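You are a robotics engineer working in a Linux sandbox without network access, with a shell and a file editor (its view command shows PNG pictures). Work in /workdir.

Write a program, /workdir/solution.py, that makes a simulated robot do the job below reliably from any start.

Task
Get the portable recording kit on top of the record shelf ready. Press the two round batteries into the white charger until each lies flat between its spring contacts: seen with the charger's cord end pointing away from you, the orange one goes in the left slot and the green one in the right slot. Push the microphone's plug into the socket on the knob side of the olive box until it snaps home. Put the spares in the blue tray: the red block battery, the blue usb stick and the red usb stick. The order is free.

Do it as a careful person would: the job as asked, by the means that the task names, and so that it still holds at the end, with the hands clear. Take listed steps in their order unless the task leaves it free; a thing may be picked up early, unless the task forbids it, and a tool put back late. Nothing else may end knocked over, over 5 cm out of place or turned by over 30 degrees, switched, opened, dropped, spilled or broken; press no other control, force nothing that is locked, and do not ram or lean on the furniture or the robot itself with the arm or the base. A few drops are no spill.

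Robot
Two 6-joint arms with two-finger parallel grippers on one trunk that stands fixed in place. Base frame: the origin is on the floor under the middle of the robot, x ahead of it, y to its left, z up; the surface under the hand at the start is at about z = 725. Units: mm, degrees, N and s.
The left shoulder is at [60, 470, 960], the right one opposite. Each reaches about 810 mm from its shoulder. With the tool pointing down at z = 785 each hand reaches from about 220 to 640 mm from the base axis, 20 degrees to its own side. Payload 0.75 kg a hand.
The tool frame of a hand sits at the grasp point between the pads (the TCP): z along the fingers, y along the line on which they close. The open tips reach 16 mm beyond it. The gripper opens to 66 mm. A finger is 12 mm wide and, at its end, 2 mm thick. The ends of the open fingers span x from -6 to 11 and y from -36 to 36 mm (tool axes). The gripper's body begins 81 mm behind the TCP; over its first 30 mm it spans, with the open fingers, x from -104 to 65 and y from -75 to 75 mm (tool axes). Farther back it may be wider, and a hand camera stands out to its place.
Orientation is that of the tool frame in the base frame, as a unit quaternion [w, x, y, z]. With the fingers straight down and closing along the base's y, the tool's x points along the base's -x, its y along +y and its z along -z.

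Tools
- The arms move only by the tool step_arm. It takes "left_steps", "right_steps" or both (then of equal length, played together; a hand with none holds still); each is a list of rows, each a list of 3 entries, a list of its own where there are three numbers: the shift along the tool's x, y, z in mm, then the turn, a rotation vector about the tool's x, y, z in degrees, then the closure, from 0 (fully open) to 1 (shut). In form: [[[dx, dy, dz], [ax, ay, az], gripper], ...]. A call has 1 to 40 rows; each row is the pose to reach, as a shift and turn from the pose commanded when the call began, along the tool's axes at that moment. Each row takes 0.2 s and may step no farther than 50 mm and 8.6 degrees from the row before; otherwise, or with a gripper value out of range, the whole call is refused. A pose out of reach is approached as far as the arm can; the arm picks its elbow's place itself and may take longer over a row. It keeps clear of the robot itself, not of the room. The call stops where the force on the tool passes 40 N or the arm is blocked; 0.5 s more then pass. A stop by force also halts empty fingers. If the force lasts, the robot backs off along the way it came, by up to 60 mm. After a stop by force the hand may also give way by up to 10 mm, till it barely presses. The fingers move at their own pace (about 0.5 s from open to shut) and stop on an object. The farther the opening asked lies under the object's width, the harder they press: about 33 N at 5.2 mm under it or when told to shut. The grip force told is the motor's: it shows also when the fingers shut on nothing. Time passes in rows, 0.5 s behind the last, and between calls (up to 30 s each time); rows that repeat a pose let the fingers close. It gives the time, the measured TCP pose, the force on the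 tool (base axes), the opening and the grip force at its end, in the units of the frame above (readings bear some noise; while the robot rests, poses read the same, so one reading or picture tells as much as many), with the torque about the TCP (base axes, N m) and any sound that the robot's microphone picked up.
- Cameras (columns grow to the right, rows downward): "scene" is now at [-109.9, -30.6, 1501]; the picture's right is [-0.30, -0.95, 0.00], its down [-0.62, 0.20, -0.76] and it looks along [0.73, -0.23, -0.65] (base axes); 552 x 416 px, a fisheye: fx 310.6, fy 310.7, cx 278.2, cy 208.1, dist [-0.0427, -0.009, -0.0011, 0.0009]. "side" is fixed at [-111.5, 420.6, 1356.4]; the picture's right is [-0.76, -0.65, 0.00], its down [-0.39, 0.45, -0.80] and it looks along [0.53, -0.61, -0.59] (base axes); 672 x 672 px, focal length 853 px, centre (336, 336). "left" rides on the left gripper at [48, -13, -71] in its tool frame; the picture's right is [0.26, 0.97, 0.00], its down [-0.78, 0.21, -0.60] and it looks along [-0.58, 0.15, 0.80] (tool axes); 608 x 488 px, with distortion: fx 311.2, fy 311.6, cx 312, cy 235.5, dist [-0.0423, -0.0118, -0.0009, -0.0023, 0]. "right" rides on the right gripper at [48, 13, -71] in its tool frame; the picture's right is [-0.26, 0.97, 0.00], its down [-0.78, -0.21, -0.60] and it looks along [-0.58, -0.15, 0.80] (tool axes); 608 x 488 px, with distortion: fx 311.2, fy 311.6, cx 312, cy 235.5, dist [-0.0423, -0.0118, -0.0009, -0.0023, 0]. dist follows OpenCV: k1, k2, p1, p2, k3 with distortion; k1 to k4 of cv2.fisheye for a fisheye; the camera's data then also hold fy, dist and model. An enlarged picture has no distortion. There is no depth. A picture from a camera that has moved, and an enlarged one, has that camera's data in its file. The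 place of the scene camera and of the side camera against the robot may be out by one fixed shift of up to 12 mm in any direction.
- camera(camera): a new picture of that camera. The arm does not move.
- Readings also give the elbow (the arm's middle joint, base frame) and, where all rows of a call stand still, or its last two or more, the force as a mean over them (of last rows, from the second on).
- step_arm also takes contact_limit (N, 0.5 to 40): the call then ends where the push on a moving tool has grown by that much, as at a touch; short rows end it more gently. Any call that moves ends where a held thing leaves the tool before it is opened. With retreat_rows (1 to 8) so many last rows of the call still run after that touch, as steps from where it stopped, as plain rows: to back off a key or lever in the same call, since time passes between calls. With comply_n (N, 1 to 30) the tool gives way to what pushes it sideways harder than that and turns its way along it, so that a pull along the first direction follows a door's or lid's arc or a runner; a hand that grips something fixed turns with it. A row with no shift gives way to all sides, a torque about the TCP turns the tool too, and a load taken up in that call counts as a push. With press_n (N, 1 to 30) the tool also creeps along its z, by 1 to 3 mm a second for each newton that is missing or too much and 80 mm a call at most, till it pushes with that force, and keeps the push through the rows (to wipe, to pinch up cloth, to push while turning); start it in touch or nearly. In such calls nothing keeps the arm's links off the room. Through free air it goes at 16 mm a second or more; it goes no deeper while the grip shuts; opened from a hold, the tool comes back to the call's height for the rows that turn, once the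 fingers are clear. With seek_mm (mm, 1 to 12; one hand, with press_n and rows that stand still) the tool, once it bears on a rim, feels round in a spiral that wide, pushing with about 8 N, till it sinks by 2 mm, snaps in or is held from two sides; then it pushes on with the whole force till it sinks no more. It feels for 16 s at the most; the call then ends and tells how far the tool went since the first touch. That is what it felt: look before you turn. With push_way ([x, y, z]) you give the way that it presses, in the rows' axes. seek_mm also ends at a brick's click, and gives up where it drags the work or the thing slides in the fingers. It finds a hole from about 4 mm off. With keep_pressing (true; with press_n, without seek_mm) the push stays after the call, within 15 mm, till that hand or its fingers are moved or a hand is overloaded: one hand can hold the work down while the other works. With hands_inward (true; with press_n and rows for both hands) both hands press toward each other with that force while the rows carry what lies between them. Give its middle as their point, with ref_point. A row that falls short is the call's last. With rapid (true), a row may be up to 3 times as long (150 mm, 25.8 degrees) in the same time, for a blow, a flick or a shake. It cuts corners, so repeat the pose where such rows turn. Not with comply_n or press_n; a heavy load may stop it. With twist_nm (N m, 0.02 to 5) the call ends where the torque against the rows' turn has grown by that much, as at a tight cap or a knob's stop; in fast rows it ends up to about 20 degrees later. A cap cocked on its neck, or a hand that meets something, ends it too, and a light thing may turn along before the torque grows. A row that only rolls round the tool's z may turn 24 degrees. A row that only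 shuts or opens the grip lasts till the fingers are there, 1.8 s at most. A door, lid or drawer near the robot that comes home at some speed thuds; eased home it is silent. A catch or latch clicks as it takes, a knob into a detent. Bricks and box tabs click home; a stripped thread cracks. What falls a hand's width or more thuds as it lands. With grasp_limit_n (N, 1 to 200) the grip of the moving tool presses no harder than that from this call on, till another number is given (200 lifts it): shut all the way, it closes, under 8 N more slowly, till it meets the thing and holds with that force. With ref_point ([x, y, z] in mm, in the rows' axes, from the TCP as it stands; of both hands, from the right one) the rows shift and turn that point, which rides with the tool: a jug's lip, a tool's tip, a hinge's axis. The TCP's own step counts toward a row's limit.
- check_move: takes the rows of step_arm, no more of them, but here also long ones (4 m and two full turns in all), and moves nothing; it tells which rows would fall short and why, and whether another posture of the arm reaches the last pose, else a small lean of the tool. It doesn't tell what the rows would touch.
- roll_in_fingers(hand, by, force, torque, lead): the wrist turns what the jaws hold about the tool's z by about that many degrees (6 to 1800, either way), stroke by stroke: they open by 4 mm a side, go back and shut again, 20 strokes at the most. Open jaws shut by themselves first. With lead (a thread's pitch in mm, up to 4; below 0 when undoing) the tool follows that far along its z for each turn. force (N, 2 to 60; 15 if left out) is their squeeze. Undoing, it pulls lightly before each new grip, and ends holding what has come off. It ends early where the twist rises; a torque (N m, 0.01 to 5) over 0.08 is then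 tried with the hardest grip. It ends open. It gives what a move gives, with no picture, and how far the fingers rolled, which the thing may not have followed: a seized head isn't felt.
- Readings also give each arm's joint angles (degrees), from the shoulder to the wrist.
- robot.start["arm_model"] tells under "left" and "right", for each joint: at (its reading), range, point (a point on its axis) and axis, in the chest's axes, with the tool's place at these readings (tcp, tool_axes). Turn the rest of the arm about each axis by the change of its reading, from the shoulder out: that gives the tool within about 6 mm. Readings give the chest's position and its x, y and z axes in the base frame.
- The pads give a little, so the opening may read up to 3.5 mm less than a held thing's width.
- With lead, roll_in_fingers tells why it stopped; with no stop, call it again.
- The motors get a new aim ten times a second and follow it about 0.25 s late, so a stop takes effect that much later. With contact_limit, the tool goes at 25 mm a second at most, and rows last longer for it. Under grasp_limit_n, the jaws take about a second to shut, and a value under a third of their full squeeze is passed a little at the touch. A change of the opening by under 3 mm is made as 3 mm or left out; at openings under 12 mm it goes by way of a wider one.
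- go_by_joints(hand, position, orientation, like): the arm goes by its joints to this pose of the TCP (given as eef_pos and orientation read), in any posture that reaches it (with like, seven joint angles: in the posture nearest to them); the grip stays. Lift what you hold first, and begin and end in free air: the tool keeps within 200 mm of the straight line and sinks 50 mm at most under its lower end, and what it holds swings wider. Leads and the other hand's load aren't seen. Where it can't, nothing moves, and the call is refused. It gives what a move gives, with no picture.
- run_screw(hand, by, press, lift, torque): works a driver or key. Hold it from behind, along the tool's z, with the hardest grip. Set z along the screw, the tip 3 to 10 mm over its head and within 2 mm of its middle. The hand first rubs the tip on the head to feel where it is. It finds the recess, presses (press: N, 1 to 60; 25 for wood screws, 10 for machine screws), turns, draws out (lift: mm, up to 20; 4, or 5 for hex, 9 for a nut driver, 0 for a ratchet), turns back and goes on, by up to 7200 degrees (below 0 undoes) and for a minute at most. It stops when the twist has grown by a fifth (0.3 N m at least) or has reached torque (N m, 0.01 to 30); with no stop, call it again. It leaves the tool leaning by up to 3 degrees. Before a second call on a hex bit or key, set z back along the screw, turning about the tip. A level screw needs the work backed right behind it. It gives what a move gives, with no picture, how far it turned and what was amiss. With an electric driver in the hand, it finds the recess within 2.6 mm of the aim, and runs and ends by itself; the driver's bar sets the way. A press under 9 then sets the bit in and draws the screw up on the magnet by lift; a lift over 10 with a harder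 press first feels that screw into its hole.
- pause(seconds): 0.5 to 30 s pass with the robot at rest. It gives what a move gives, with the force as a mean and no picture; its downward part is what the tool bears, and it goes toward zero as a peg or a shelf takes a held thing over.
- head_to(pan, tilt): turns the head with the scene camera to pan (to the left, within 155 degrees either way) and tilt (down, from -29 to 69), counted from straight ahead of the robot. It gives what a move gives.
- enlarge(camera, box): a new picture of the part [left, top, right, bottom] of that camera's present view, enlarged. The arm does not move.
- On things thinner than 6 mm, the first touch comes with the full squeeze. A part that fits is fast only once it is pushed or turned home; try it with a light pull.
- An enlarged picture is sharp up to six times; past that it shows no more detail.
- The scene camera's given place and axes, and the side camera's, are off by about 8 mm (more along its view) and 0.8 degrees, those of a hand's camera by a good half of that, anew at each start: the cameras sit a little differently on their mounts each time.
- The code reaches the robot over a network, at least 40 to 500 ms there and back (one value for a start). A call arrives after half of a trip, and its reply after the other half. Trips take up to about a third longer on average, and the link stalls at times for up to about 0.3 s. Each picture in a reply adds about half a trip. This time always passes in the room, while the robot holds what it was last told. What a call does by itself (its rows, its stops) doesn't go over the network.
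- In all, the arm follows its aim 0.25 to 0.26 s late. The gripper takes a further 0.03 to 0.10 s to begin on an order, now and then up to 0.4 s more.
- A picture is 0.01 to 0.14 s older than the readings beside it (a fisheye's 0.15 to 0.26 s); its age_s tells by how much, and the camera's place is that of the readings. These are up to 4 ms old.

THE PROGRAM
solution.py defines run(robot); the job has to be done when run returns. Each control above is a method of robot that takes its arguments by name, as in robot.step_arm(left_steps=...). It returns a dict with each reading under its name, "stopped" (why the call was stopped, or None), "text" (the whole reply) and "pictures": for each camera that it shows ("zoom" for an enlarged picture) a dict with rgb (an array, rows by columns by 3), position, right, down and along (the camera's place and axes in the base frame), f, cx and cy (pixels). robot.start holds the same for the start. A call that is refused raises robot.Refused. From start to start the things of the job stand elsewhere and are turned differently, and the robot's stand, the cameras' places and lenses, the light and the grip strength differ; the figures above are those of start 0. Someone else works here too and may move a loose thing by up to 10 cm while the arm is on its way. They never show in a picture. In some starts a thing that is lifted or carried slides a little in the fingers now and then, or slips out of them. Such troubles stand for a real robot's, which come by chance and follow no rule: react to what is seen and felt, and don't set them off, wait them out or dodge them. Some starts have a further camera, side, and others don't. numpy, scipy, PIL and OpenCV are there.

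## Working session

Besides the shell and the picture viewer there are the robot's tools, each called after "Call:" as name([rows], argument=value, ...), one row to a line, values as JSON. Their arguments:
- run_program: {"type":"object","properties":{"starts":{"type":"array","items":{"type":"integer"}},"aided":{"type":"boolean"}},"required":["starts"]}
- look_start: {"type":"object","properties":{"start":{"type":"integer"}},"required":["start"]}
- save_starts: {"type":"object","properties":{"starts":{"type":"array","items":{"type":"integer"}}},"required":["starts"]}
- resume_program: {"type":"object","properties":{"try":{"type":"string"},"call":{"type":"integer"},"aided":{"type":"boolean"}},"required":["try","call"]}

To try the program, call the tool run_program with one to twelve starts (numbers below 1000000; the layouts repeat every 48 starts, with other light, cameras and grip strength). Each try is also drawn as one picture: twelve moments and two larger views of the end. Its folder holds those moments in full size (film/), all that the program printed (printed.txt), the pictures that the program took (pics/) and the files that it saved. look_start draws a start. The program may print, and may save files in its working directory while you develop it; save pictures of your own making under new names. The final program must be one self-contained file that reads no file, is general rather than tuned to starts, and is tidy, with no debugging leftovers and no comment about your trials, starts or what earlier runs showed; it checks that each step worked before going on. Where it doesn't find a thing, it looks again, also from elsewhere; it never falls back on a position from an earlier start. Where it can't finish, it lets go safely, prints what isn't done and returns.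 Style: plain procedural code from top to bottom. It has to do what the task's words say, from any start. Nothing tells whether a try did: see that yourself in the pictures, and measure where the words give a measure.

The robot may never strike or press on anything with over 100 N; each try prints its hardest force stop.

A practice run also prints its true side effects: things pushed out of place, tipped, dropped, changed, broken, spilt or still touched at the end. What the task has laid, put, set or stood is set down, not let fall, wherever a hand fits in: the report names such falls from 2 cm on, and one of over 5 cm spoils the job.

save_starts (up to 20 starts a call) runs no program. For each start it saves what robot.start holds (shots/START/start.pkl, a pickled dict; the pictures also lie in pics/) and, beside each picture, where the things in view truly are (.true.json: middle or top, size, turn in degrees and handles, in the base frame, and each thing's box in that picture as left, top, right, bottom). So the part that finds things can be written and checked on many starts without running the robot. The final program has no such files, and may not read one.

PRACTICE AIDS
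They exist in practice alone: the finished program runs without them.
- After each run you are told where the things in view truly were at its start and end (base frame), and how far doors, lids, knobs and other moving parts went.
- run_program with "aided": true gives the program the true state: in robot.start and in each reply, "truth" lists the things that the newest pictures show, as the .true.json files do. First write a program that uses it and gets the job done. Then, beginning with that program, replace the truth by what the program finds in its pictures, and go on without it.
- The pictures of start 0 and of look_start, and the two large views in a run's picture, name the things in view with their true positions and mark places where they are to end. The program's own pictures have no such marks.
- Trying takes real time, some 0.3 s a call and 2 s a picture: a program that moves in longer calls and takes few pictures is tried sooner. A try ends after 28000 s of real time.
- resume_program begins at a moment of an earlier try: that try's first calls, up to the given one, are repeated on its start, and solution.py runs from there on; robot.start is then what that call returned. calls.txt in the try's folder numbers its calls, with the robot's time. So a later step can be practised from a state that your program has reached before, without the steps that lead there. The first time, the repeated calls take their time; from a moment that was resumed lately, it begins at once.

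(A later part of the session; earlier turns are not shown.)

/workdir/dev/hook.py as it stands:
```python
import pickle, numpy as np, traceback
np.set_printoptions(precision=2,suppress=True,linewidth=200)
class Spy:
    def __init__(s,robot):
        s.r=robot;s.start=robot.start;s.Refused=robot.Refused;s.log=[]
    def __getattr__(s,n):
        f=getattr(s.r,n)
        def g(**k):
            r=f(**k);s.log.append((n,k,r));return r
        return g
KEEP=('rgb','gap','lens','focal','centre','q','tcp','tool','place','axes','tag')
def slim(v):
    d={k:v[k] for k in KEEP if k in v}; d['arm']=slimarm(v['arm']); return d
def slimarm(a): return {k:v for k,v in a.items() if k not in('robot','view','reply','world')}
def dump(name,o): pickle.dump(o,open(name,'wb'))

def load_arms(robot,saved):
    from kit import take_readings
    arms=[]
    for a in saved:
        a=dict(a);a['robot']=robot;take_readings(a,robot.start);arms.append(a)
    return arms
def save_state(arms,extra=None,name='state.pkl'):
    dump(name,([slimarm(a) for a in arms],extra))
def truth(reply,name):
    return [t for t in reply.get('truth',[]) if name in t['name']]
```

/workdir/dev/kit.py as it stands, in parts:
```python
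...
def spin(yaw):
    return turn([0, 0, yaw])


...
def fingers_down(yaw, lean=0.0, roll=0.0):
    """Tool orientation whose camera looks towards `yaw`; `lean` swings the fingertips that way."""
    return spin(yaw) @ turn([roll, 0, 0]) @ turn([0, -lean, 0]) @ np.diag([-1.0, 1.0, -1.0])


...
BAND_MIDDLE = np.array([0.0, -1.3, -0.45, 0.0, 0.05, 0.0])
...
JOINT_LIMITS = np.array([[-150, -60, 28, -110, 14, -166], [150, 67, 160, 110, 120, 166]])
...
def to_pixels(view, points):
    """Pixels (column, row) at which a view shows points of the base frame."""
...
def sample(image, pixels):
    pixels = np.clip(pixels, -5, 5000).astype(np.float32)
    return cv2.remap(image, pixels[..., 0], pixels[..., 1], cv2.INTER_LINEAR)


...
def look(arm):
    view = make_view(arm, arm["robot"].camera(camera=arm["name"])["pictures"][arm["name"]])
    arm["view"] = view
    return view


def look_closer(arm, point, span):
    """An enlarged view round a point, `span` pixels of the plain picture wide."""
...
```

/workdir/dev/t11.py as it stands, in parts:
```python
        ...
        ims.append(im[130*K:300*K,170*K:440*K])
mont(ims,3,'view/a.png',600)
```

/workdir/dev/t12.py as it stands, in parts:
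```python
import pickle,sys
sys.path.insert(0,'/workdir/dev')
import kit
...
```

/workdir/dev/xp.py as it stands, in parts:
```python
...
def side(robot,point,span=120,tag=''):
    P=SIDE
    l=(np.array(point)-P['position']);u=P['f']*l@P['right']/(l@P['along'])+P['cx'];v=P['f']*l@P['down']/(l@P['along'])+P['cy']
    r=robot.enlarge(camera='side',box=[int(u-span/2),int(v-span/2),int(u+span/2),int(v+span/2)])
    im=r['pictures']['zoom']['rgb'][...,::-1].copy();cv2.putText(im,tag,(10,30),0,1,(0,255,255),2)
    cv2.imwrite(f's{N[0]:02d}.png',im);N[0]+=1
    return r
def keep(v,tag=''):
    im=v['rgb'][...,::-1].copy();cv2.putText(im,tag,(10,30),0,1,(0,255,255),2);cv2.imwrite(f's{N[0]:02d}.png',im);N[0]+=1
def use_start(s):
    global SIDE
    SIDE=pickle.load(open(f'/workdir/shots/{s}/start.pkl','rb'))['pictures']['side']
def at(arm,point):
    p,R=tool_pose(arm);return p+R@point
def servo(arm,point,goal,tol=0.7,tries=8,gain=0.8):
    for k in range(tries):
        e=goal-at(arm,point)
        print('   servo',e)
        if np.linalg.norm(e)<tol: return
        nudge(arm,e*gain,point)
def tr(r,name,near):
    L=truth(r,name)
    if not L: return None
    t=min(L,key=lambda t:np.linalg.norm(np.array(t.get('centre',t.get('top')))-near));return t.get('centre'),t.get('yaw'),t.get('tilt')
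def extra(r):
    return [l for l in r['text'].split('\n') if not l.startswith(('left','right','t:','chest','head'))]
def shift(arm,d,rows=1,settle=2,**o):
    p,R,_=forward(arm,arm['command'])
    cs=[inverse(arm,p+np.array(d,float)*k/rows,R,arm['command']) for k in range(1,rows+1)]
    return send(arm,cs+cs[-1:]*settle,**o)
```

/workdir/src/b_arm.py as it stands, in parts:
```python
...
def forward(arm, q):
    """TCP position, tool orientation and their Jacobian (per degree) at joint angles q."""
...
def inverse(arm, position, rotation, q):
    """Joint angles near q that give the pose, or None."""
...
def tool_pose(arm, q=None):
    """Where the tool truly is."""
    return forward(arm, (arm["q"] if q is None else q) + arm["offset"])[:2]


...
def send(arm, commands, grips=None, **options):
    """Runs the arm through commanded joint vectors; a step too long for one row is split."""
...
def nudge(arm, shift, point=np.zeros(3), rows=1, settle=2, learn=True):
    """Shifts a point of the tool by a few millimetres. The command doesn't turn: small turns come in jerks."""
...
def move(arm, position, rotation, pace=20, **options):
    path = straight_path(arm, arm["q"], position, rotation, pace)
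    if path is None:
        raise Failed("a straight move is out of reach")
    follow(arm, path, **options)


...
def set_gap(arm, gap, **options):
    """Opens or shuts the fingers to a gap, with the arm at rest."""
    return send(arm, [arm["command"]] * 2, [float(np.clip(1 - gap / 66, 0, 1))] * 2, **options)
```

Call:
resume_program(try="009_start0", call=75, aided=true)

```text
start 0: the program ran to its end; ended at 223 s after 38 calls; force stops 1, the hardest at 40 N; side effects: interface is still touched; mic plug is still touched; picture: runs/021_start0/film.png
truly, at the start (base frame, mm): rechargeable battery middle [361.0, -87.0, 732.0], turned 101.0 degrees; first charger slot top [449.0, -57.0, 743.0], turned 90.0 degrees; rechargeable battery middle [301.0, -62.0, 732.0], turned 154.0 degrees; second charger slot top [411.0, -57.0, 743.0], turned 90.0 degrees; usb stick middle [351.0, 140.0, 729.0], turned 90.0 degrees; blue battery tray middle [451.0, 119.0, 732.0], turned -109.0 degrees; usb stick middle [571.0, 70.0, 729.0], turned 90.0 degrees; block battery middle [293.0, 178.0, 749.0], turned -24.0 degrees; microphone plug middle [358.0, -200.0, 731.0], turned 90.0 degrees; interface input socket middle [457.0, -164.0, 748.0], turned -90.0 degrees; battery charger middle [430.0, -50.0, 739.0], turned 180.0 degrees; interface gain knob middle [449.0, -200.0, 748.0], turned to 135.0 degrees (shut 0.0, open 270.0); interface volume knob middle [449.0, -280.0, 753.0], turned to 135.0 degrees (shut 0.0, open 270.0); olive audio interface middle [520.0, -230.0, 751.0], turned -90.0 degrees; microphone cord middle [419.0, -322.0, 742.0]; charger mains cord middle [542.0, -115.0, 729.0]
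truly, at the end (base frame, mm): rechargeable battery middle [361.0, -87.0, 732.0], turned 101.0 degrees; first charger slot top [449.0, -57.0, 743.0], turned 90.0 degrees; rechargeable battery middle [301.0, -62.0, 732.0], turned 154.0 degrees; second charger slot top [411.0, -57.0, 743.0], turned 90.0 degrees; usb stick middle [351.0, 140.0, 729.0], turned 90.0 degrees; blue battery tray middle [451.0, 119.0, 732.0], turned -109.0 degrees; usb stick middle [571.0, 70.0, 729.0], turned 90.0 degrees; block battery middle [293.0, 178.0, 749.0], turned -24.0 degrees; microphone plug middle [407.0, -165.0, 749.0], turned -91.0 degrees; interface input socket middle [457.0, -164.0, 748.0], turned -90.0 degrees; interface gain knob middle [449.0, -200.0, 748.0], turned to 135.0 degrees (shut 0.0, open 270.0); charger mains cord middle [542.0, -115.0, 729.0]; battery charger middle [430.0, -50.0, 739.0], turned 180.0 degrees; olive audio interface middle [520.0, -230.0, 752.0], turned -90.0 degrees; interface volume knob middle [448.0, -280.0, 752.0], turned to 135.0 degrees (shut 0.0, open 270.0); microphone cord middle [379.0, -331.0, 739.0]
truly, parts that move: interface gain knob turns from 0 (shut) to 270 (open) degrees: 135 at the start, 135 to 135 on the way, 135 at the end; interface volume knob turns from 0 (shut) to 270 (open) degrees: 135 at the start, 135 to 135 on the way, 135 at the end
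   servo [ 1.1  -0.29 -2.95]
   servo [-0.08 -1.39 -1.53]
   servo [1.1  0.94 0.5 ]
   servo [-0.59 -0.56 -0.76]
   servo [-0.59 -0.56 -5.26]
   servo [-0.28  0.4  -1.02]
   servo [-0.65  0.12 -0.62]
[-48.87   0.27  12.65]
   servo [-0.16 -1.46 -6.68]
   servo [-1.1  -1.36 -0.82]
press [-15.38   2.22   4.36] [-9.1 -3.3  7.7] L [ 467.43 -148.66  780.78] [-2.4  4.2  8.4] ([396.0, -163.0, 752.0], -89.0, 90) ([457.0, -164.0, 748.0], -90.0, 90) [] {"left joints allow a turn about the tool's z of"}
press [-15.38   2.22   4.36] [-9.1 -3.3  7.7] L [ 467.38 -149.1   780.43] [-0.7  1.9 12.2] ([396.0, -163.0, 752.0], -89.0, 90) ([457.0, -164.0, 747.0], -90.0, 90) [] {"left joints allow a turn about the tool's z of"}
press [-15.38   2.22   4.36] [-9.1 -3.3  7.7] L [ 467.04 -149.03  779.98] [-2.2  3.5 16.1] ([396.0, -163.0, 752.0], -89.0, 90) ([457.0, -164.0, 747.0], -90.0, 90) [] {"left joints allow a turn about the tool's z of"}
press [-15.38   2.22   4.36] [-9.1 -3.3  7.7] L [ 466.96 -148.99  779.97] [  4.1 -10.5  18.9] ([396.0, -163.0, 752.0], -89.0, 90) ([457.0, -164.0, 747.0], -90.0, 90) [] {"left joints allow a turn about the tool's z of"}
press [-15.38   2.22   4.36] [-9.1 -3.3  7.7] L [ 466.9  -149.07  779.8 ] [ 0.6 -2.2 21.5] ([396.0, -163.0, 752.0], -89.0, 90) ([457.0, -164.0, 747.0], -90.0, 90) [] {"left joints allow a turn about the tool's z of"}
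press [-15.38   2.22   4.36] [-9.1 -3.3  7.7] L [ 467.51 -149.1   781.07] [-0.4 -1.2  0.2] ([395.0, -164.0, 751.0], -89.0, 90) ([457.0, -164.0, 748.0], -90.0, 90) ['stops so far: 1, the hardest at 40 N', 'stopped in row 3 (left hand): the force on the tool passed its limit at 40 N (the readings are from after the stop); the commanded pose is now the measured one'] {'stops so far', "left joints allow a turn about the tool's z of", 'stopped in row 3 (left hand)'}
[ 56.92  64.39  49.84  -4.6   12.32 -65.8 ] [ 56.92  64.39  49.84  -4.6   12.32 -65.8 ]
   servo [ 5.38 -2.22 -4.36]
   servo [-0.76 -0.92 -4.71]
   servo [ 0.14 -0.66 -0.74]
   servo [ 7.14 -0.66 -0.74]
   servo [ 2.34 -0.54  0.07]
   servo [0.33 0.55 0.73]
   servo [1.04 0.85 0.15]
   servo [ 0.87 -0.09 -0.07]
   servo [-3.75 -0.48 -0.2 ]
   servo [0.48 0.34 1.31]
   servo [0.58 0.41 1.29]
front [-2.34  0.31  0.08] [-1.7 -1.9 -9.4] L [ 467.51 -149.1   781.07] [-0.4 -1.2  0.2] ([407.0, -166.0, 749.0], -91.0, 88) ([457.0, -164.0, 748.0], -90.0, 90) ['stops so far: 1, the hardest at 40 N'] {'stops so far'}
```

```bash
cd /workdir; tail -1 runs/021_start0/calls.txt; cat > solution.py <<'E'
import sys
sys.path.insert(0,'/workdir/dev')
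from xp import *
def run(robot):
    use_start(0);JOINT_LIMITS[0][4]=5;JOINT_LIMITS[1][1]=70
    saved,(h,T,s)=pickle.load(open('/workdir/runs/021_start0/state.pkl','rb'))
    arms=load_arms(robot,saved);left,arm=arms;arm['view']=look(arm)
    K=set(robot.start)|{"right joints allow a turn about the tool's z of", 'right_mean force', 'left_mean force',"left joints allow a turn about the tool's z of"}
    def rep(tag,pic=False,a=arm):
        if pic: keep(look_closer(arm,s-[10,0,0],200),tag)
        r=a['reply']
        print(tag,(at(arm,T)-s).round(1),a['force'],tr(r,'microphone plug',s),tr(r,'socket',s)[:2],extra(r)[1:],set(r)-K or '')
    G=np.array([5,0,16.]);Rl=tool_pose(left)[1]
    for k in range(4):
        p,_,J=forward(left,left['q']);J=J[:3]+np.radians(np.cross(J[3:].T,Rl@G).T)
        tau=J.T@np.array([0,0,-1.])*57.3/1000
        send(left,[left['command']+tau*np.array([0,1.1,1.1,0,2,0])]*3);rep('press',a=left)
    s=s+[0,1.2,-1]
    for x in (2,7,12,17,22):
        e=s+[x,0,0]-at(arm,T);nudge(arm,e*[1,.7,.7],T,rows=2)
    rep('in',True);save_state(arms,(h,T,s),'in.pkl')
    for k in range(12):
        e=s-at(arm,T)
        shift(arm,[3,e[1]*.5,e[2]*.5]);rep(str(k),k in(4,11))
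        if arm['reply']['stopped']: break
    save_state(arms,(h,T,s))
E
```

```text
113 222.9 s enlarge
```

Call:
resume_program(try="021_start0", call=113, aided=true)

```text
start 0: the program ran to its end; ended at 254 s after 25 calls; force stops 1, the hardest at 40 N; side effects: interface is still touched; mic plug is still touched; gain knob is still touched; picture: runs/022_start0/film.png
truly, at the start (base frame, mm): rechargeable battery middle [361.0, -87.0, 732.0], turned 101.0 degrees; first charger slot top [449.0, -57.0, 743.0], turned 90.0 degrees; rechargeable battery middle [301.0, -62.0, 732.0], turned 154.0 degrees; second charger slot top [411.0, -57.0, 743.0], turned 90.0 degrees; usb stick middle [351.0, 140.0, 729.0], turned 90.0 degrees; blue battery tray middle [451.0, 119.0, 732.0], turned -109.0 degrees; usb stick middle [571.0, 70.0, 729.0], turned 90.0 degrees; block battery middle [293.0, 178.0, 749.0], turned -24.0 degrees; microphone plug middle [358.0, -200.0, 731.0], turned 90.0 degrees; interface input socket middle [457.0, -164.0, 748.0], turned -90.0 degrees; battery charger middle [430.0, -50.0, 739.0], turned 180.0 degrees; interface gain knob middle [449.0, -200.0, 748.0], turned to 135.0 degrees (shut 0.0, open 270.0); interface volume knob middle [449.0, -280.0, 753.0], turned to 135.0 degrees (shut 0.0, open 270.0); olive audio interface middle [520.0, -230.0, 751.0], turned -90.0 degrees; microphone cord middle [419.0, -322.0, 742.0]; charger mains cord middle [542.0, -115.0, 729.0]
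truly, at the end (base frame, mm): rechargeable battery middle [361.0, -87.0, 732.0], turned 101.0 degrees; first charger slot top [449.0, -57.0, 743.0], turned 90.0 degrees; rechargeable battery middle [301.0, -62.0, 732.0], turned 154.0 degrees; second charger slot top [411.0, -57.0, 743.0], turned 90.0 degrees; usb stick middle [351.0, 140.0, 729.0], turned 90.0 degrees; blue battery tray middle [451.0, 119.0, 732.0], turned -109.0 degrees; usb stick middle [571.0, 70.0, 729.0], turned 90.0 degrees; block battery middle [293.0, 178.0, 749.0], turned -24.0 degrees; microphone plug middle [450.0, -164.0, 746.0], turned -89.0 degrees; interface input socket middle [470.0, -161.0, 747.0], turned -75.0 degrees; interface gain knob middle [472.0, -198.0, 747.0], turned to 135.9 degrees (shut 0.0, open 270.0); charger mains cord middle [542.0, -114.0, 729.0]; battery charger middle [430.0, -50.0, 739.0], turned 180.0 degrees; olive audio interface middle [549.0, -208.0, 752.0], turned -75.0 degrees; interface volume knob middle [493.0, -275.0, 752.0], turned to 133.9 degrees (shut 0.0, open 270.0); charger mains plug middle [594.0, -50.0, 736.0], turned 90.0 degrees
truly, parts that move: interface gain knob turns from 0 (shut) to 270 (open) degrees: 135 at the start, 135 to 137.2 on the way, 135.9 at the end; interface volume knob turns from 0 (shut) to 270 (open) degrees: 135 at the start, 133.9 to 135 on the way, 133.9 at the end
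press [-2.2  0.2  0.2] [ 4.3 -6.5  3.6] ([407.0, -165.0, 749.0], -91.0, 88) ([457.0, -164.0, 747.0], -90.0) [] 
press [-2.2  0.2  0.2] [ 6.8 -8.4  7.8] ([408.0, -165.0, 750.0], -91.0, 89) ([457.0, -164.0, 747.0], -90.0) [] 
press [-2.2  0.2  0.2] [  5.4 -10.9  12.4] ([408.0, -165.0, 750.0], -90.0, 89) ([457.0, -164.0, 747.0], -90.0) [] 
press [-2.2  0.2  0.2] [ 10.4 -17.8  14.3] ([408.0, -164.0, 751.0], -90.0, 89) ([457.0, -164.0, 747.0], -90.0) [] 
in [19.1  0.8 -1. ] [-18.3  -6.5  11. ] ([428.0, -164.0, 746.0], -90.0, 89) ([457.0, -164.0, 747.0], -89.0) [] 
0 [19.7  1.1 -1.6] [-23.   -8.2  13.3] ([428.0, -164.0, 746.0], -90.0, 89) ([458.0, -163.0, 747.0], -89.0) [] 
1 [20.7  1.1 -1.6] [-23.6  -8.4  13.3] ([429.0, -164.0, 746.0], -90.0, 89) ([458.0, -163.0, 747.0], -89.0) [] 
2 [23.3  0.6 -1.5] [-22.9  -7.3  11.5] ([432.0, -165.0, 746.0], -89.0, 89) ([460.0, -163.0, 747.0], -87.0) [] 
3 [26.4  0.1 -1.6] [-23.1  -8.7  12.1] ([435.0, -165.0, 745.0], -89.0, 89) ([461.0, -164.0, 747.0], -84.0) [] 
4 [29.8 -0.6 -1.9] [-22.6  -8.6   9.3] ([438.0, -166.0, 745.0], -90.0, 89) ([463.0, -164.0, 747.0], -82.0) [] 
5 [33.3 -1.4 -1.8] [-22.2  -7.8   7.5] ([442.0, -167.0, 745.0], -90.0, 89) ([464.0, -164.0, 747.0], -79.0) [] 
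6 [35.9 -1.5 -1.6] [-20.7  -7.5   7. ] ([444.0, -167.0, 745.0], -90.0, 89) ([465.0, -164.0, 747.0], -77.0) [] 
7 [37.4 -1.3 -1.6] [-24.  -10.4   7.4] ([446.0, -167.0, 745.0], -90.0, 89) ([466.0, -163.0, 747.0], -76.0) [] 
8 [38.4 -0.2 -1.9] [-25.8 -12.9   9.2] ([447.0, -166.0, 745.0], -90.0, 88) ([467.0, -163.0, 747.0], -76.0) [] 
9 [40.1  1.  -1.8] [-28.1 -13.7  10.3] ([448.0, -165.0, 745.0], -89.0, 88) ([469.0, -162.0, 747.0], -76.0) [] 
10 [40.9  2.2 -1.8] [-29.3 -10.4  10.2] ([450.0, -165.0, 746.0], -89.0, 88) ([470.0, -161.0, 747.0], -75.0) [] 
11 [41.7  2.6 -1.8] [-29.1 -10.    9.5] ([450.0, -164.0, 746.0], -89.0, 88) ([470.0, -161.0, 747.0], -75.0) []
```

```bash
cd /workdir; python3 - <<'E'
import pickle,cv2,sys
sys.path.insert(0,'/workdir/dev')
from kit import *
arms,(h,views,ex)=pickle.load(open('runs/009_start0/state.pkl','rb'))
x,y=np.meshgrid(np.arange(760,200,-1.),np.arange(600,-600,-1.),indexing='ij')
g=np.stack([x,y,0*x+725],-1);ims=[]
for i in (0,11):
    v=views[i];ims.append(sample(v['rgb'][...,::-1].copy(),to_pixels(v,g)))
im=np.vstack(ims);im=np.clip((im/255.)**.7*255,0,255).astype(np.uint8)
for k in(0,560):
  for t in (600,650,700): cv2.line(im,(0,760-t+k),(60,760-t+k),(0,255,0));cv2.putText(im,str(t),(62,765-t+k),0,.5,(0,255,0))
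cv2.imwrite('view/a.png',im)
E
```

```text
(no output)
```

View /workdir/view/a.png

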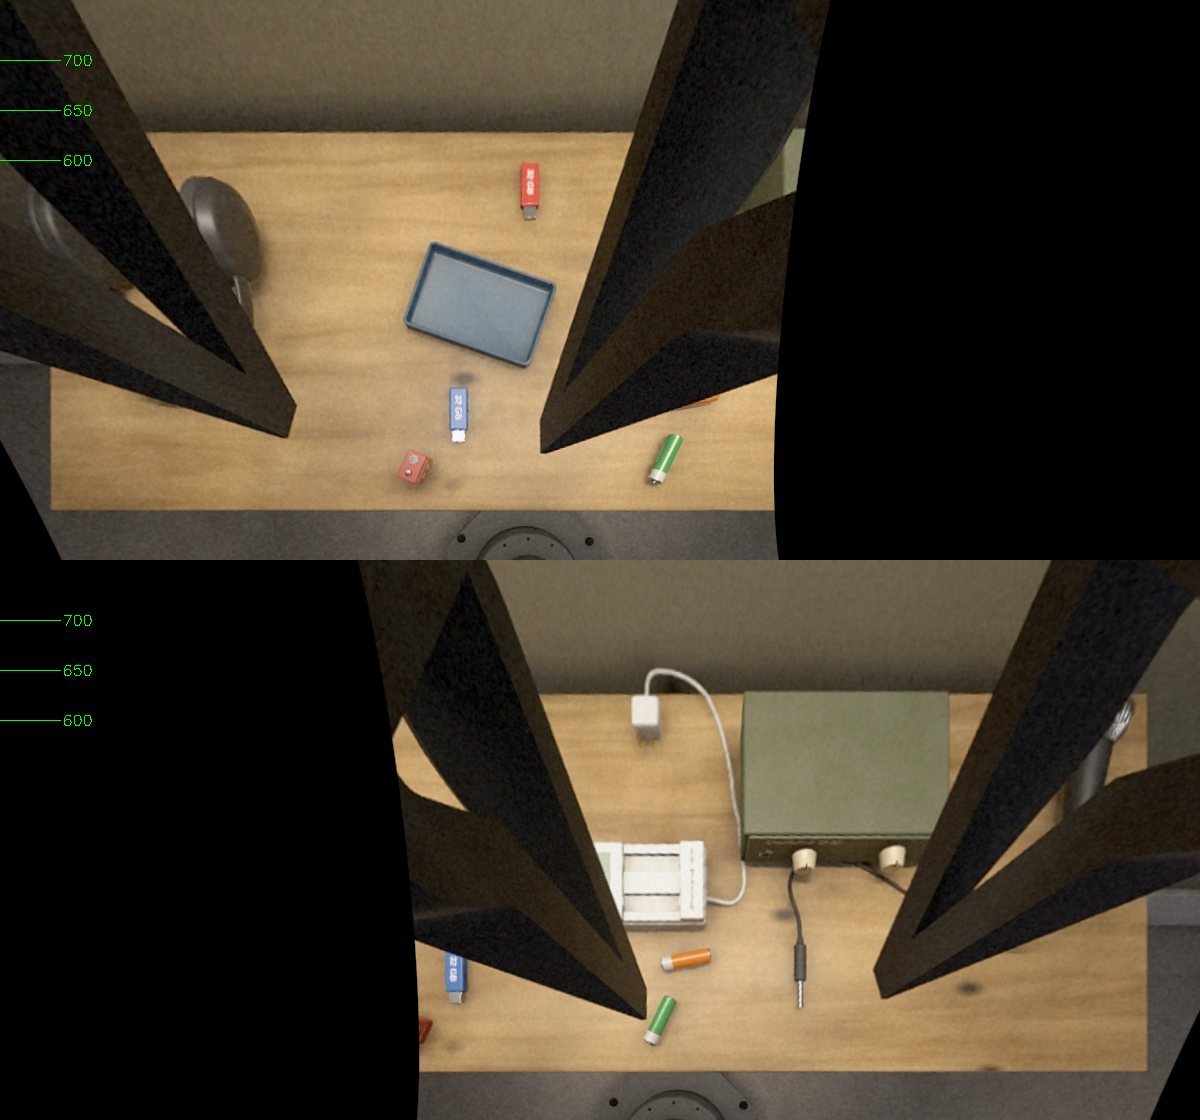

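```bash
cd /workdir; cat > solution.py <<'E'
import sys
sys.path.insert(0,'/workdir/dev')
from xp import *
def run(robot):
    use_start(0)
    saved,(h,T,s)=pickle.load(open('/workdir/runs/016_start0/in.pkl','rb'))
    arms=load_arms(robot,saved);left,arm=arms
    look(left);K=set(robot.start)|{"right joints allow a turn about the tool's z of", 'right_mean force', 'left_mean force'}
    def rep(tag,pic=False):
        if pic: keep(look_closer(left,s-[10,0,0],100),tag)
        r=arm['reply'];R=tool_pose(arm)[1]
        print(tag,at(arm,T)-s,arm['force'],tr(r,'microphone plug',s),tr(r,'socket',s)[:2],extra(r),set(r)-K or '')
    p,R,_=forward(arm,arm['command'])
    cs=[inverse(arm,p+np.array([d,0,0.]),R,arm['command']) for d in (45,30,30,30)]
    send(arm,cs);rep('push',True)
    for k in range(3):
        nudge(arm,np.array([-3.,0,0]),T,learn=False);rep('back%d'%k,k==2)
E
```

```text
(no output)
```

Call:
resume_program(try="016_start0", call=109, aided=true)

```text
start 0: the program ran to its end; ended at 217 s after 7 calls; force stops 0; side effects: mic plug is still touched; picture: runs/023_start0/film.png
truly, at the start (base frame, mm): rechargeable battery middle [361.0, -87.0, 732.0], turned 101.0 degrees; first charger slot top [449.0, -57.0, 743.0], turned 90.0 degrees; rechargeable battery middle [301.0, -62.0, 732.0], turned 154.0 degrees; second charger slot top [411.0, -57.0, 743.0], turned 90.0 degrees; usb stick middle [351.0, 140.0, 729.0], turned 90.0 degrees; blue battery tray middle [451.0, 119.0, 732.0], turned -109.0 degrees; usb stick middle [571.0, 70.0, 729.0], turned 90.0 degrees; block battery middle [293.0, 178.0, 749.0], turned -24.0 degrees; microphone plug middle [358.0, -200.0, 731.0], turned 90.0 degrees; interface input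 socket middle [457.0, -164.0, 748.0], turned -90.0 degrees; battery charger middle [430.0, -50.0, 739.0], turned 180.0 degrees; interface gain knob middle [449.0, -200.0, 748.0], turned to 135.0 degrees (shut 0.0, open 270.0); interface volume knob middle [449.0, -280.0, 753.0], turned to 135.0 degrees (shut 0.0, open 270.0); olive audio interface middle [520.0, -230.0, 751.0], turned -90.0 degrees; microphone cord middle [419.0, -322.0, 742.0]; charger mains cord middle [542.0, -115.0, 729.0]
truly, at the end (base frame, mm): rechargeable battery middle [361.0, -87.0, 732.0], turned 101.0 degrees; first charger slot top [449.0, -57.0, 743.0], turned 90.0 degrees; rechargeable battery middle [301.0, -62.0, 732.0], turned 154.0 degrees; second charger slot top [411.0, -57.0, 743.0], turned 90.0 degrees; usb stick middle [351.0, 140.0, 729.0], turned 90.0 degrees; blue battery tray middle [451.0, 119.0, 732.0], turned -109.0 degrees; usb stick middle [571.0, 70.0, 729.0], turned 90.0 degrees; block battery middle [293.0, 178.0, 749.0], turned -24.0 degrees; microphone plug middle [437.0, -157.0, 744.0], turned -90.0 degrees; interface input socket middle [471.0, -156.0, 748.0], turned -95.0 degrees; interface gain knob middle [459.0, -191.0, 748.0], turned to 135.0 degrees (shut 0.0, open 270.0); battery charger middle [430.0, -50.0, 739.0], turned 180.0 degrees; interface volume knob middle [452.0, -271.0, 752.0], turned to 135.0 degrees (shut 0.0, open 270.0); olive audio interface middle [528.0, -227.0, 751.0], turned -95.0 degrees; charger mains cord middle [543.0, -115.0, 729.0]; microphone cord middle [404.0, -325.0, 738.0]
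truly, parts that move: interface gain knob turns from 0 (shut) to 270 (open) degrees: 135 at the start, 135 to 135 on the way, 135 at the end; interface volume knob turns from 0 (shut) to 270 (open) degrees: 135 at the start, 135 to 135 on the way, 135 at the end
push [38.99  5.89 -1.03] [3.  4.1 2.1] ([451.0, -160.0, 746.0], -90.0, 90) ([471.0, -156.0, 748.0], -95.0) [] 
back0 [35.89  4.59 -1.46] [-5.7 -6.1 -2.8] ([448.0, -161.0, 746.0], -90.0, 89) ([471.0, -156.0, 748.0], -95.0) [] 
back1 [31.51  7.64 -2.47] [10.7  8.5 -8.1] ([444.0, -158.0, 746.0], -90.0, 89) ([471.0, -156.0, 748.0], -95.0) [] 
back2 [25.61  8.46 -4.06] [11.4 10.  -9.1] ([437.0, -157.0, 744.0], -90.0, 89) ([471.0, -156.0, 748.0], -95.0) []
```

```bash
cd /workdir; cat > solution.py <<'E'
import sys
sys.path.insert(0,'/workdir/dev')
from xp import *
def run(robot):
    use_start(0)
    saved,(h,_,ex)=pickle.load(open('/workdir/runs/014_start0/state.pkl','rb'))
    arms=load_arms(robot,saved);left,arm=arms
    v=ex[5];T=v['tool'].T@(np.array([433.3,-163,747.6])-v['tcp']);s=np.array([454.6,-164.6,747.5])
    K=set(robot.start)|{"right joints allow a turn about the tool's z of", 'right_mean force', 'left_mean force'}
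    def rep(tag,pic=False):
        if pic: keep(look(arm),tag)
        r=arm['reply']
        print(tag,(at(arm,T)-s).round(1),arm['force'],tr(r,'microphone plug',s),tr(r,'socket',s),extra(r),set(r)-K or '')
    R=fingers_down(0,20);look(arm)
    move(arm,np.array([425,-165,790])-R@T,R);move(arm,np.array([425,-236,790])-R@T,R);move(arm,np.array([445,-236,760])-R@T,R)
    for x in (485,505,525,545,560,570):
        nudge(arm,np.array([x,-236,760])-at(arm,T),T,rows=4,learn=False);rep(str(x))
    move(arm,np.array([490,-236,790])-R@T,R,learn=False);move(arm,np.array([480,-165,790])-R@T,R);rep('up',True)
    c,yaw,_=tr(robot.camera(camera='side'),'socket',s);R=fingers_down(yaw+90,20);u=spin(yaw+90)[:,0];s=np.array(c)-1.5*u+[-.9,-.2,0]+[0,.8,.3]
    move(arm,s-15*u-R@T,R);servo(arm,T,s-3*u,1);servo(arm,T,s+10*u,1);servo(arm,T,s+20*u,.8);rep('in',True)
    save_state(arms,(h,T,s,u))
E
```

```text
(no output)
```

Call:
resume_program(try="014_start0", call=101, aided=true)

```text
start 0: the program crashed; ended at 218 s after 10 calls; force stops 1, the hardest at 40 N; side effects: interface was pushed out of place; mic plug is still touched; picture: runs/024_start0/film.png
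truly, at the start (base frame, mm): rechargeable battery middle [361.0, -87.0, 732.0], turned 101.0 degrees; first charger slot top [449.0, -57.0, 743.0], turned 90.0 degrees; rechargeable battery middle [301.0, -62.0, 732.0], turned 154.0 degrees; second charger slot top [411.0, -57.0, 743.0], turned 90.0 degrees; usb stick middle [351.0, 140.0, 729.0], turned 90.0 degrees; blue battery tray middle [451.0, 119.0, 732.0], turned -109.0 degrees; usb stick middle [571.0, 70.0, 729.0], turned 90.0 degrees; block battery middle [293.0, 178.0, 749.0], turned -24.0 degrees; microphone plug middle [358.0, -200.0, 731.0], turned 90.0 degrees; interface input socket middle [457.0, -164.0, 748.0], turned -90.0 degrees; battery charger middle [430.0, -50.0, 739.0], turned 180.0 degrees; interface gain knob middle [449.0, -200.0, 748.0], turned to 135.0 degrees (shut 0.0, open 270.0); interface volume knob middle [449.0, -280.0, 753.0], turned to 135.0 degrees (shut 0.0, open 270.0); olive audio interface middle [520.0, -230.0, 751.0], turned -90.0 degrees; microphone cord middle [419.0, -322.0, 742.0]; charger mains cord middle [542.0, -115.0, 729.0]
truly, at the end (base frame, mm): rechargeable battery middle [361.0, -87.0, 732.0], turned 101.0 degrees; first charger slot top [449.0, -57.0, 743.0], turned 90.0 degrees; rechargeable battery middle [301.0, -62.0, 732.0], turned 154.0 degrees; second charger slot top [411.0, -57.0, 743.0], turned 90.0 degrees; usb stick middle [351.0, 140.0, 729.0], turned 90.0 degrees; blue battery tray middle [451.0, 119.0, 732.0], turned -109.0 degrees; usb stick middle [571.0, 70.0, 729.0], turned 90.0 degrees; block battery middle [293.0, 178.0, 749.0], turned -24.0 degrees; microphone plug middle [505.0, -235.0, 751.0], turned -89.0 degrees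; interface input socket middle [521.0, -163.0, 747.0], turned -88.0 degrees; interface gain knob middle [513.0, -200.0, 747.0], turned to 135.0 degrees (shut 0.0, open 270.0); interface volume knob middle [516.0, -280.0, 752.0], turned to 135.0 degrees (shut 0.0, open 270.0); olive audio interface middle [585.0, -228.0, 751.0], turned -88.0 degrees; battery charger middle [430.0, -50.0, 739.0], turned 180.0 degrees; charger mains cord middle [543.0, -115.0, 729.0]; microphone cord middle [441.0, -352.0, 739.0]
truly, parts that move: interface gain knob turns from 0 (shut) to 270 (open) degrees: 135 at the start, 135 to 135 on the way, 135 at the end; interface volume knob turns from 0 (shut) to 270 (open) degrees: 135 at the start, 135 to 135 on the way, 135 at the end
485 [ 28.6 -72.5  10.3] [-14.7  -7.5   5.5] ([440.0, -238.0, 757.0], -89.0, 90) ([458.0, -164.0, 748.0], -90.0, 90) [] 
505 [ 49.2 -72.2  10.1] [-14.6  -7.7   4.7] ([461.0, -238.0, 757.0], -89.0, 89) ([477.0, -164.0, 748.0], -89.0, 90) [] 
525 [ 68.  -71.1   9.4] [-15.9  -7.7   4. ] ([480.0, -237.0, 757.0], -89.0, 89) ([496.0, -163.0, 748.0], -89.0, 90) [] 
545 [ 89.6 -72.2  10.4] [-17.1  -7.7   4.1] ([501.0, -238.0, 757.0], -89.0, 89) ([515.0, -165.0, 747.0], -87.0, 90) [] 
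560 [ 94.5 -69.    5.2] [-33.1 -12.   10. ] ([506.0, -236.0, 754.0], -89.0, 90) ([521.0, -163.0, 747.0], -88.0, 90) [] 
Traceback (most recent call last):
  File "solution.py", line 17, in run
    nudge(arm,np.array([x,-236,760])-at(arm,T),T,rows=4,learn=False);rep(str(x))
    ~~~~~^^^^^^^^^^^^^^^^^^^^^^^^^^^^^^^^^^^^^^^^^^^^^^^^^^^^^^^^^^^
  File "/workdir/dev/kit.py", line 210, in nudge
    raise Failed("the arm was stopped: " + str(reply["stopped"]))
kit.Failed: the arm was stopped: stopped in row 3 (right hand): the force on the tool passed its limit at 40 N (the readings are from after the stop); the commanded pose is now the measured one
```

```bash
cd /workdir; tail -1 runs/024_start0/calls.txt
```

```text
111 218.4 s step_arm
```

```bash
cd /workdir; sed -i 's/(485,505,525,545,560,570)/(485,515,545,553)/' solution.py; cat >> solution.py <<'E'
    for k in range(14):
        e=s-at(arm,T);e-=u*(e@u)
        shift(arm,2*u+e*.6);rep(str(k),k in(13,))
        if arm['reply']['stopped'] or abs(arm['force'][0])>30: break
    save_state(arms,(h,T,s,u),'end.pkl')
E
```

```text
(no output)
```

Call:
resume_program(try="014_start0", call=101, aided=true)

```text
start 0: the program ran to its end; ended at 252 s after 37 calls; force stops 0; side effects: interface was pushed out of place; mic plug is still touched; picture: runs/025_start0/film.png
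truly, at the start (base frame, mm): rechargeable battery middle [361.0, -87.0, 732.0], turned 101.0 degrees; first charger slot top [449.0, -57.0, 743.0], turned 90.0 degrees; rechargeable battery middle [301.0, -62.0, 732.0], turned 154.0 degrees; second charger slot top [411.0, -57.0, 743.0], turned 90.0 degrees; usb stick middle [351.0, 140.0, 729.0], turned 90.0 degrees; blue battery tray middle [451.0, 119.0, 732.0], turned -109.0 degrees; usb stick middle [571.0, 70.0, 729.0], turned 90.0 degrees; block battery middle [293.0, 178.0, 749.0], turned -24.0 degrees; microphone plug middle [358.0, -200.0, 731.0], turned 90.0 degrees; interface input socket middle [457.0, -164.0, 748.0], turned -90.0 degrees; battery charger middle [430.0, -50.0, 739.0], turned 180.0 degrees; interface gain knob middle [449.0, -200.0, 748.0], turned to 135.0 degrees (shut 0.0, open 270.0); interface volume knob middle [449.0, -280.0, 753.0], turned to 135.0 degrees (shut 0.0, open 270.0); olive audio interface middle [520.0, -230.0, 751.0], turned -90.0 degrees; microphone cord middle [419.0, -322.0, 742.0]; charger mains cord middle [542.0, -115.0, 729.0]
truly, at the end (base frame, mm): rechargeable battery middle [361.0, -87.0, 732.0], turned 101.0 degrees; first charger slot top [449.0, -57.0, 743.0], turned 90.0 degrees; rechargeable battery middle [301.0, -62.0, 732.0], turned 154.0 degrees; second charger slot top [411.0, -57.0, 743.0], turned 90.0 degrees; usb stick middle [351.0, 140.0, 729.0], turned 90.0 degrees; blue battery tray middle [451.0, 119.0, 732.0], turned -109.0 degrees; usb stick middle [571.0, 70.0, 729.0], turned 90.0 degrees; block battery middle [293.0, 178.0, 749.0], turned -24.0 degrees; microphone plug middle [503.0, -164.0, 747.0], turned -89.0 degrees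; interface input socket middle [523.0, -163.0, 747.0], turned -90.0 degrees; interface gain knob middle [514.0, -199.0, 747.0], turned to 135.0 degrees (shut 0.0, open 270.0); charger mains cord middle [543.0, -115.0, 729.0]; battery charger middle [430.0, -50.0, 739.0], turned 180.0 degrees; olive audio interface middle [586.0, -229.0, 751.0], turned -90.0 degrees; interface volume knob middle [514.0, -279.0, 752.0], turned to 135.0 degrees (shut 0.0, open 270.0); charger mains plug middle [594.0, -50.0, 736.0], turned 90.0 degrees
truly, parts that move: interface gain knob turns from 0 (shut) to 270 (open) degrees: 135 at the start, 135 to 135 on the way, 135 at the end; interface volume knob turns from 0 (shut) to 270 (open) degrees: 135 at the start, 135 to 135 on the way, 135 at the end
5] ([471.0, -237.0, 758.0], -90.0, 89) ([488.0, -163.0, 748.0], -90.0, 90) [] 
545 [ 86.9 -72.    8.7] [-17.3  -8.3   5.2] ([499.0, -237.0, 756.0], -90.0, 89) ([514.0, -164.0, 747.0], -89.0, 90) [] 
553 [ 93.8 -71.2   8.6] [-24.5  -9.7   7.2] ([506.0, -237.0, 756.0], -90.0, 89) ([521.0, -165.0, 747.0], -89.0, 90) [] 
up [27.2 -2.1 39.8] [ -9.6 -10.9   3.5] ([439.0, -168.0, 787.0], -90.0, 89) ([521.0, -165.0, 747.0], -89.0, 90) [] 
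   servo [12.75  0.16  0.81]
   servo [3.07 0.87 0.44]
   servo [ 1.44 -1.   -0.47]
   servo [ 0.65 -0.97 -0.31]
   servo [-0.43 -0.07 -0.37]
   servo [12.57  0.16 -0.37]
   servo [ 1.45  0.89 -0.34]
   servo [ 0.27  0.85 -0.26]
   servo [10.27  1.02 -0.26]
   servo [ 2.69 -0.67  0.38]
   servo [0.12 0.73 0.22]
in [19.9 -0.4 -0.2] [-12.3  -9.1   4. ] ([496.0, -167.0, 747.0], -88.0, 90) ([521.0, -165.0, 747.0], -89.0, 90) [] 
0 [21.7  0.9  0.4] [-12.9 -10.5   3.3] ([498.0, -166.0, 747.0], -88.0, 90) ([521.0, -165.0, 747.0], -88.0, 90) [] 
1 [23.6  0.6  0.2] [-12.6  -8.9   4.1] ([500.0, -166.0, 747.0], -88.0, 90) ([521.0, -165.0, 747.0], -88.0, 90) [] 
2 [23.6  0.9 -0.4] [-15.8 -11.1   5.1] ([500.0, -166.0, 747.0], -88.0, 90) ([521.0, -165.0, 747.0], -88.0, 90) [] 
3 [24.   1.3 -0.3] [-16.9 -11.3   6. ] ([500.0, -165.0, 747.0], -88.0, 90) ([521.0, -165.0, 747.0], -88.0, 90) [] 
4 [24.   1.5 -0.4] [-18.7 -11.6   7.2] ([500.0, -165.0, 747.0], -88.0, 90) ([521.0, -165.0, 747.0], -88.0, 90) [] 
5 [25.1  2.5 -0.6] [-21.8 -11.4   7.9] ([501.0, -164.0, 746.0], -88.0, 89) ([522.0, -164.0, 747.0], -89.0, 90) [] 
6 [25.8  3.5 -1.1] [-24.3 -11.9   9.8] ([502.0, -164.0, 746.0], -88.0, 89) ([523.0, -163.0, 747.0], -90.0, 90) [] 
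7 [25.9  3.6 -1.1] [-26.2 -11.2   9.1] ([502.0, -164.0, 746.0], -88.0, 89) ([523.0, -163.0, 747.0], -90.0, 90) [] 
8 [25.9  3.7 -1.2] [-26.7 -10.6   8.6] ([502.0, -164.0, 746.0], -88.0, 89) ([523.0, -163.0, 747.0], -90.0, 90) [] 
9 [26.   3.8 -1.4] [-28.2 -10.2  10.8] ([502.0, -164.0, 746.0], -88.0, 89) ([523.0, -163.0, 747.0], -90.0, 90) [] 
10 [27.1  3.6 -0.9] [-26.5  -5.5  10.9] ([503.0, -164.0, 747.0], -89.0, 90) ([523.0, -163.0, 747.0], -90.0, 90) ['heard: snap'] {'heard'}
11 [27.1  3.9 -1. ] [-27.8  -5.8   8.9] ([503.0, -164.0, 747.0], -89.0, 90) ([523.0, -163.0, 747.0], -90.0, 90) [] 
12 [27.1  3.8 -1.1] [-29.8  -4.3   8.8] ([503.0, -164.0, 747.0], -89.0, 90) ([523.0, -163.0, 747.0], -90.0, 90) [] 
13 [27.1  3.9 -1.2] [-34.4  -6.9   9.3] ([503.0, -164.0, 747.0], -89.0, 90) ([523.0, -163.0, 747.0], -90.0, 90) []
```

```bash
cd /workdir; tail -1 runs/025_start0/calls.txt; cat > solution.py <<'E'
import sys
sys.path.insert(0,'/workdir/dev')
from xp import *
def run(robot):
    use_start(0)
    saved,(h,T,s,u)=pickle.load(open('/workdir/runs/025_start0/end.pkl','rb'))
    arms=load_arms(robot,saved);left,arm=arms
    def rep(tag,pic=False):
        if pic: keep(look(arm),tag)
        r=arm['reply']
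        print(tag,(at(arm,T)-s).round(1),arm['force'],tr(r,'microphone plug',s),tr(r,'socket',s),tr(r,'olive',s),extra(r))
    arm['band']=BAND_MIDDLE.copy()
    send(arm,[arm['q']+BAND_MIDDLE]*3);rep('relax',True)
    p,R=tool_pose(arm)
    for k in range(1,8):
        move(arm,p-[10*k,0,0],R,pace=4,learn=False);rep(str(k))
    send(arm,[arm['q']+BAND_MIDDLE]*3);rep('relax',True)
    set_gap(arm,24);rep('open')
    p,R=tool_pose(arm);move(arm,p+[-10,0,50],R,pace=10);rep('up',True);side(robot,s-[60,0,0],200)
E
```

```text
138 252.0 s camera
```

Call:
resume_program(try="025_start0", call=138, aided=true)

```text
start 0: the program ran to its end; ended at 275 s after 15 calls; force stops 0; side effects: none; picture: runs/026_start0/film.png
truly, at the start (base frame, mm): rechargeable battery middle [361.0, -87.0, 732.0], turned 101.0 degrees; first charger slot top [449.0, -57.0, 743.0], turned 90.0 degrees; rechargeable battery middle [301.0, -62.0, 732.0], turned 154.0 degrees; second charger slot top [411.0, -57.0, 743.0], turned 90.0 degrees; usb stick middle [351.0, 140.0, 729.0], turned 90.0 degrees; blue battery tray middle [451.0, 119.0, 732.0], turned -109.0 degrees; usb stick middle [571.0, 70.0, 729.0], turned 90.0 degrees; block battery middle [293.0, 178.0, 749.0], turned -24.0 degrees; microphone plug middle [358.0, -200.0, 731.0], turned 90.0 degrees; interface input socket middle [457.0, -164.0, 748.0], turned -90.0 degrees; battery charger middle [430.0, -50.0, 739.0], turned 180.0 degrees; interface gain knob middle [449.0, -200.0, 748.0], turned to 135.0 degrees (shut 0.0, open 270.0); interface volume knob middle [449.0, -280.0, 753.0], turned to 135.0 degrees (shut 0.0, open 270.0); olive audio interface middle [520.0, -230.0, 751.0],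 turned -90.0 degrees; microphone cord middle [419.0, -322.0, 742.0]; charger mains cord middle [542.0, -115.0, 729.0]
truly, at the end (base frame, mm): rechargeable battery middle [361.0, -87.0, 732.0], turned 101.0 degrees; first charger slot top [449.0, -57.0, 743.0], turned 90.0 degrees; rechargeable battery middle [301.0, -62.0, 732.0], turned 154.0 degrees; second charger slot top [411.0, -57.0, 743.0], turned 90.0 degrees; usb stick middle [351.0, 140.0, 729.0], turned 90.0 degrees; blue battery tray middle [451.0, 119.0, 732.0], turned -109.0 degrees; usb stick middle [571.0, 70.0, 729.0], turned 90.0 degrees; block battery middle [293.0, 178.0, 749.0], turned -24.0 degrees; microphone plug middle [435.0, -166.0, 747.0], turned -86.0 degrees; interface input socket middle [455.0, -164.0, 747.0], turned -86.0 degrees; interface gain knob middle [449.0, -201.0, 747.0], turned to 135.0 degrees (shut 0.0, open 270.0); battery charger middle [430.0, -50.0, 739.0], turned 180.0 degrees; olive audio interface middle [522.0, -226.0, 751.0], turned -86.0 degrees; interface volume knob middle [454.0, -281.0, 752.0], turned to 135.0 degrees (shut 0.0, open 270.0); charger mains cord middle [542.0, -113.0, 729.0]; microphone cord middle [412.0, -320.0, 738.0]
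truly, parts that move: interface gain knob turns from 0 (shut) to 270 (open) degrees: 135 at the start, 135 to 135 on the way, 135 at the end; interface volume knob turns from 0 (shut) to 270 (open) degrees: 135 at the start, 135 to 135 on the way, 135 at the end
relax [27.   3.8 -1.3] [-3.9 -1.4  2.3] ([503.0, -164.0, 747.0], -89.0, 90) ([523.0, -163.0, 747.0], -90.0, 90) ([586.0, -229.0, 751.0], -90.0, 0) []
1 [20.6  0.8 -0.9] [17.6  9.2 -7.6] ([497.0, -166.0, 747.0], -88.0, 90) ([517.0, -166.0, 747.0], -88.0, 90) ([582.0, -229.0, 751.0], -88.0, 0) []
2 [10.9  0.3 -0.9] [17.1 10.1 -6.4] ([487.0, -167.0, 747.0], -87.0, 90) ([507.0, -166.0, 747.0], -87.0, 90) ([573.0, -229.0, 751.0], -87.0, 0) []
3 [ 2.   0.2 -1.2] [15.9  9.3 -8. ] ([478.0, -167.0, 747.0], -87.0, 90) ([498.0, -166.0, 747.0], -87.0, 90) ([565.0, -228.0, 751.0], -87.0, 0) []
4 [-9.   0.4 -1.1] [16.6  9.2 -8.6] ([467.0, -167.0, 747.0], -86.0, 90) ([487.0, -166.0, 747.0], -86.0, 90) ([554.0, -227.0, 751.0], -86.0, 0) []
5 [-18.7   1.1  -1.1] [14.3  9.9 -8. ] ([457.0, -166.0, 747.0], -86.0, 90) ([477.0, -165.0, 747.0], -86.0, 90) ([544.0, -227.0, 751.0], -86.0, 0) []
6 [-30.1   1.1  -1.2] [15.4  9.9 -8.6] ([446.0, -166.0, 747.0], -86.0, 90) ([466.0, -165.0, 747.0], -86.0, 90) ([533.0, -226.0, 751.0], -86.0, 0) []
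7 [-40.8   1.3  -1.4] [14.9  8.9 -9. ] ([435.0, -166.0, 747.0], -86.0, 90) ([455.0, -164.0, 747.0], -86.0, 90) ([522.0, -226.0, 751.0], -86.0, 0) []
relax [-41.3   1.7  -1.3] [ 1.  -0.4 -3.7] ([435.0, -165.0, 747.0], -86.0, 90) ([455.0, -164.0, 747.0], -86.0, 90) ([522.0, -226.0, 751.0], -86.0, 0) []
open [-42.    2.1  -1.7] [-3.8 -4.3 -1.7] ([435.0, -166.0, 747.0], -86.0, 90) ([455.0, -164.0, 747.0], -86.0, 90) ([522.0, -226.0, 751.0], -86.0, 0) []
up [-52.6   1.5  47.2] [ 8.6  7.6 -8.3] ([435.0, -166.0, 747.0], -86.0, 90) ([455.0, -164.0, 747.0], -86.0, 90) ([522.0, -226.0, 751.0], -86.0, 0) []
```

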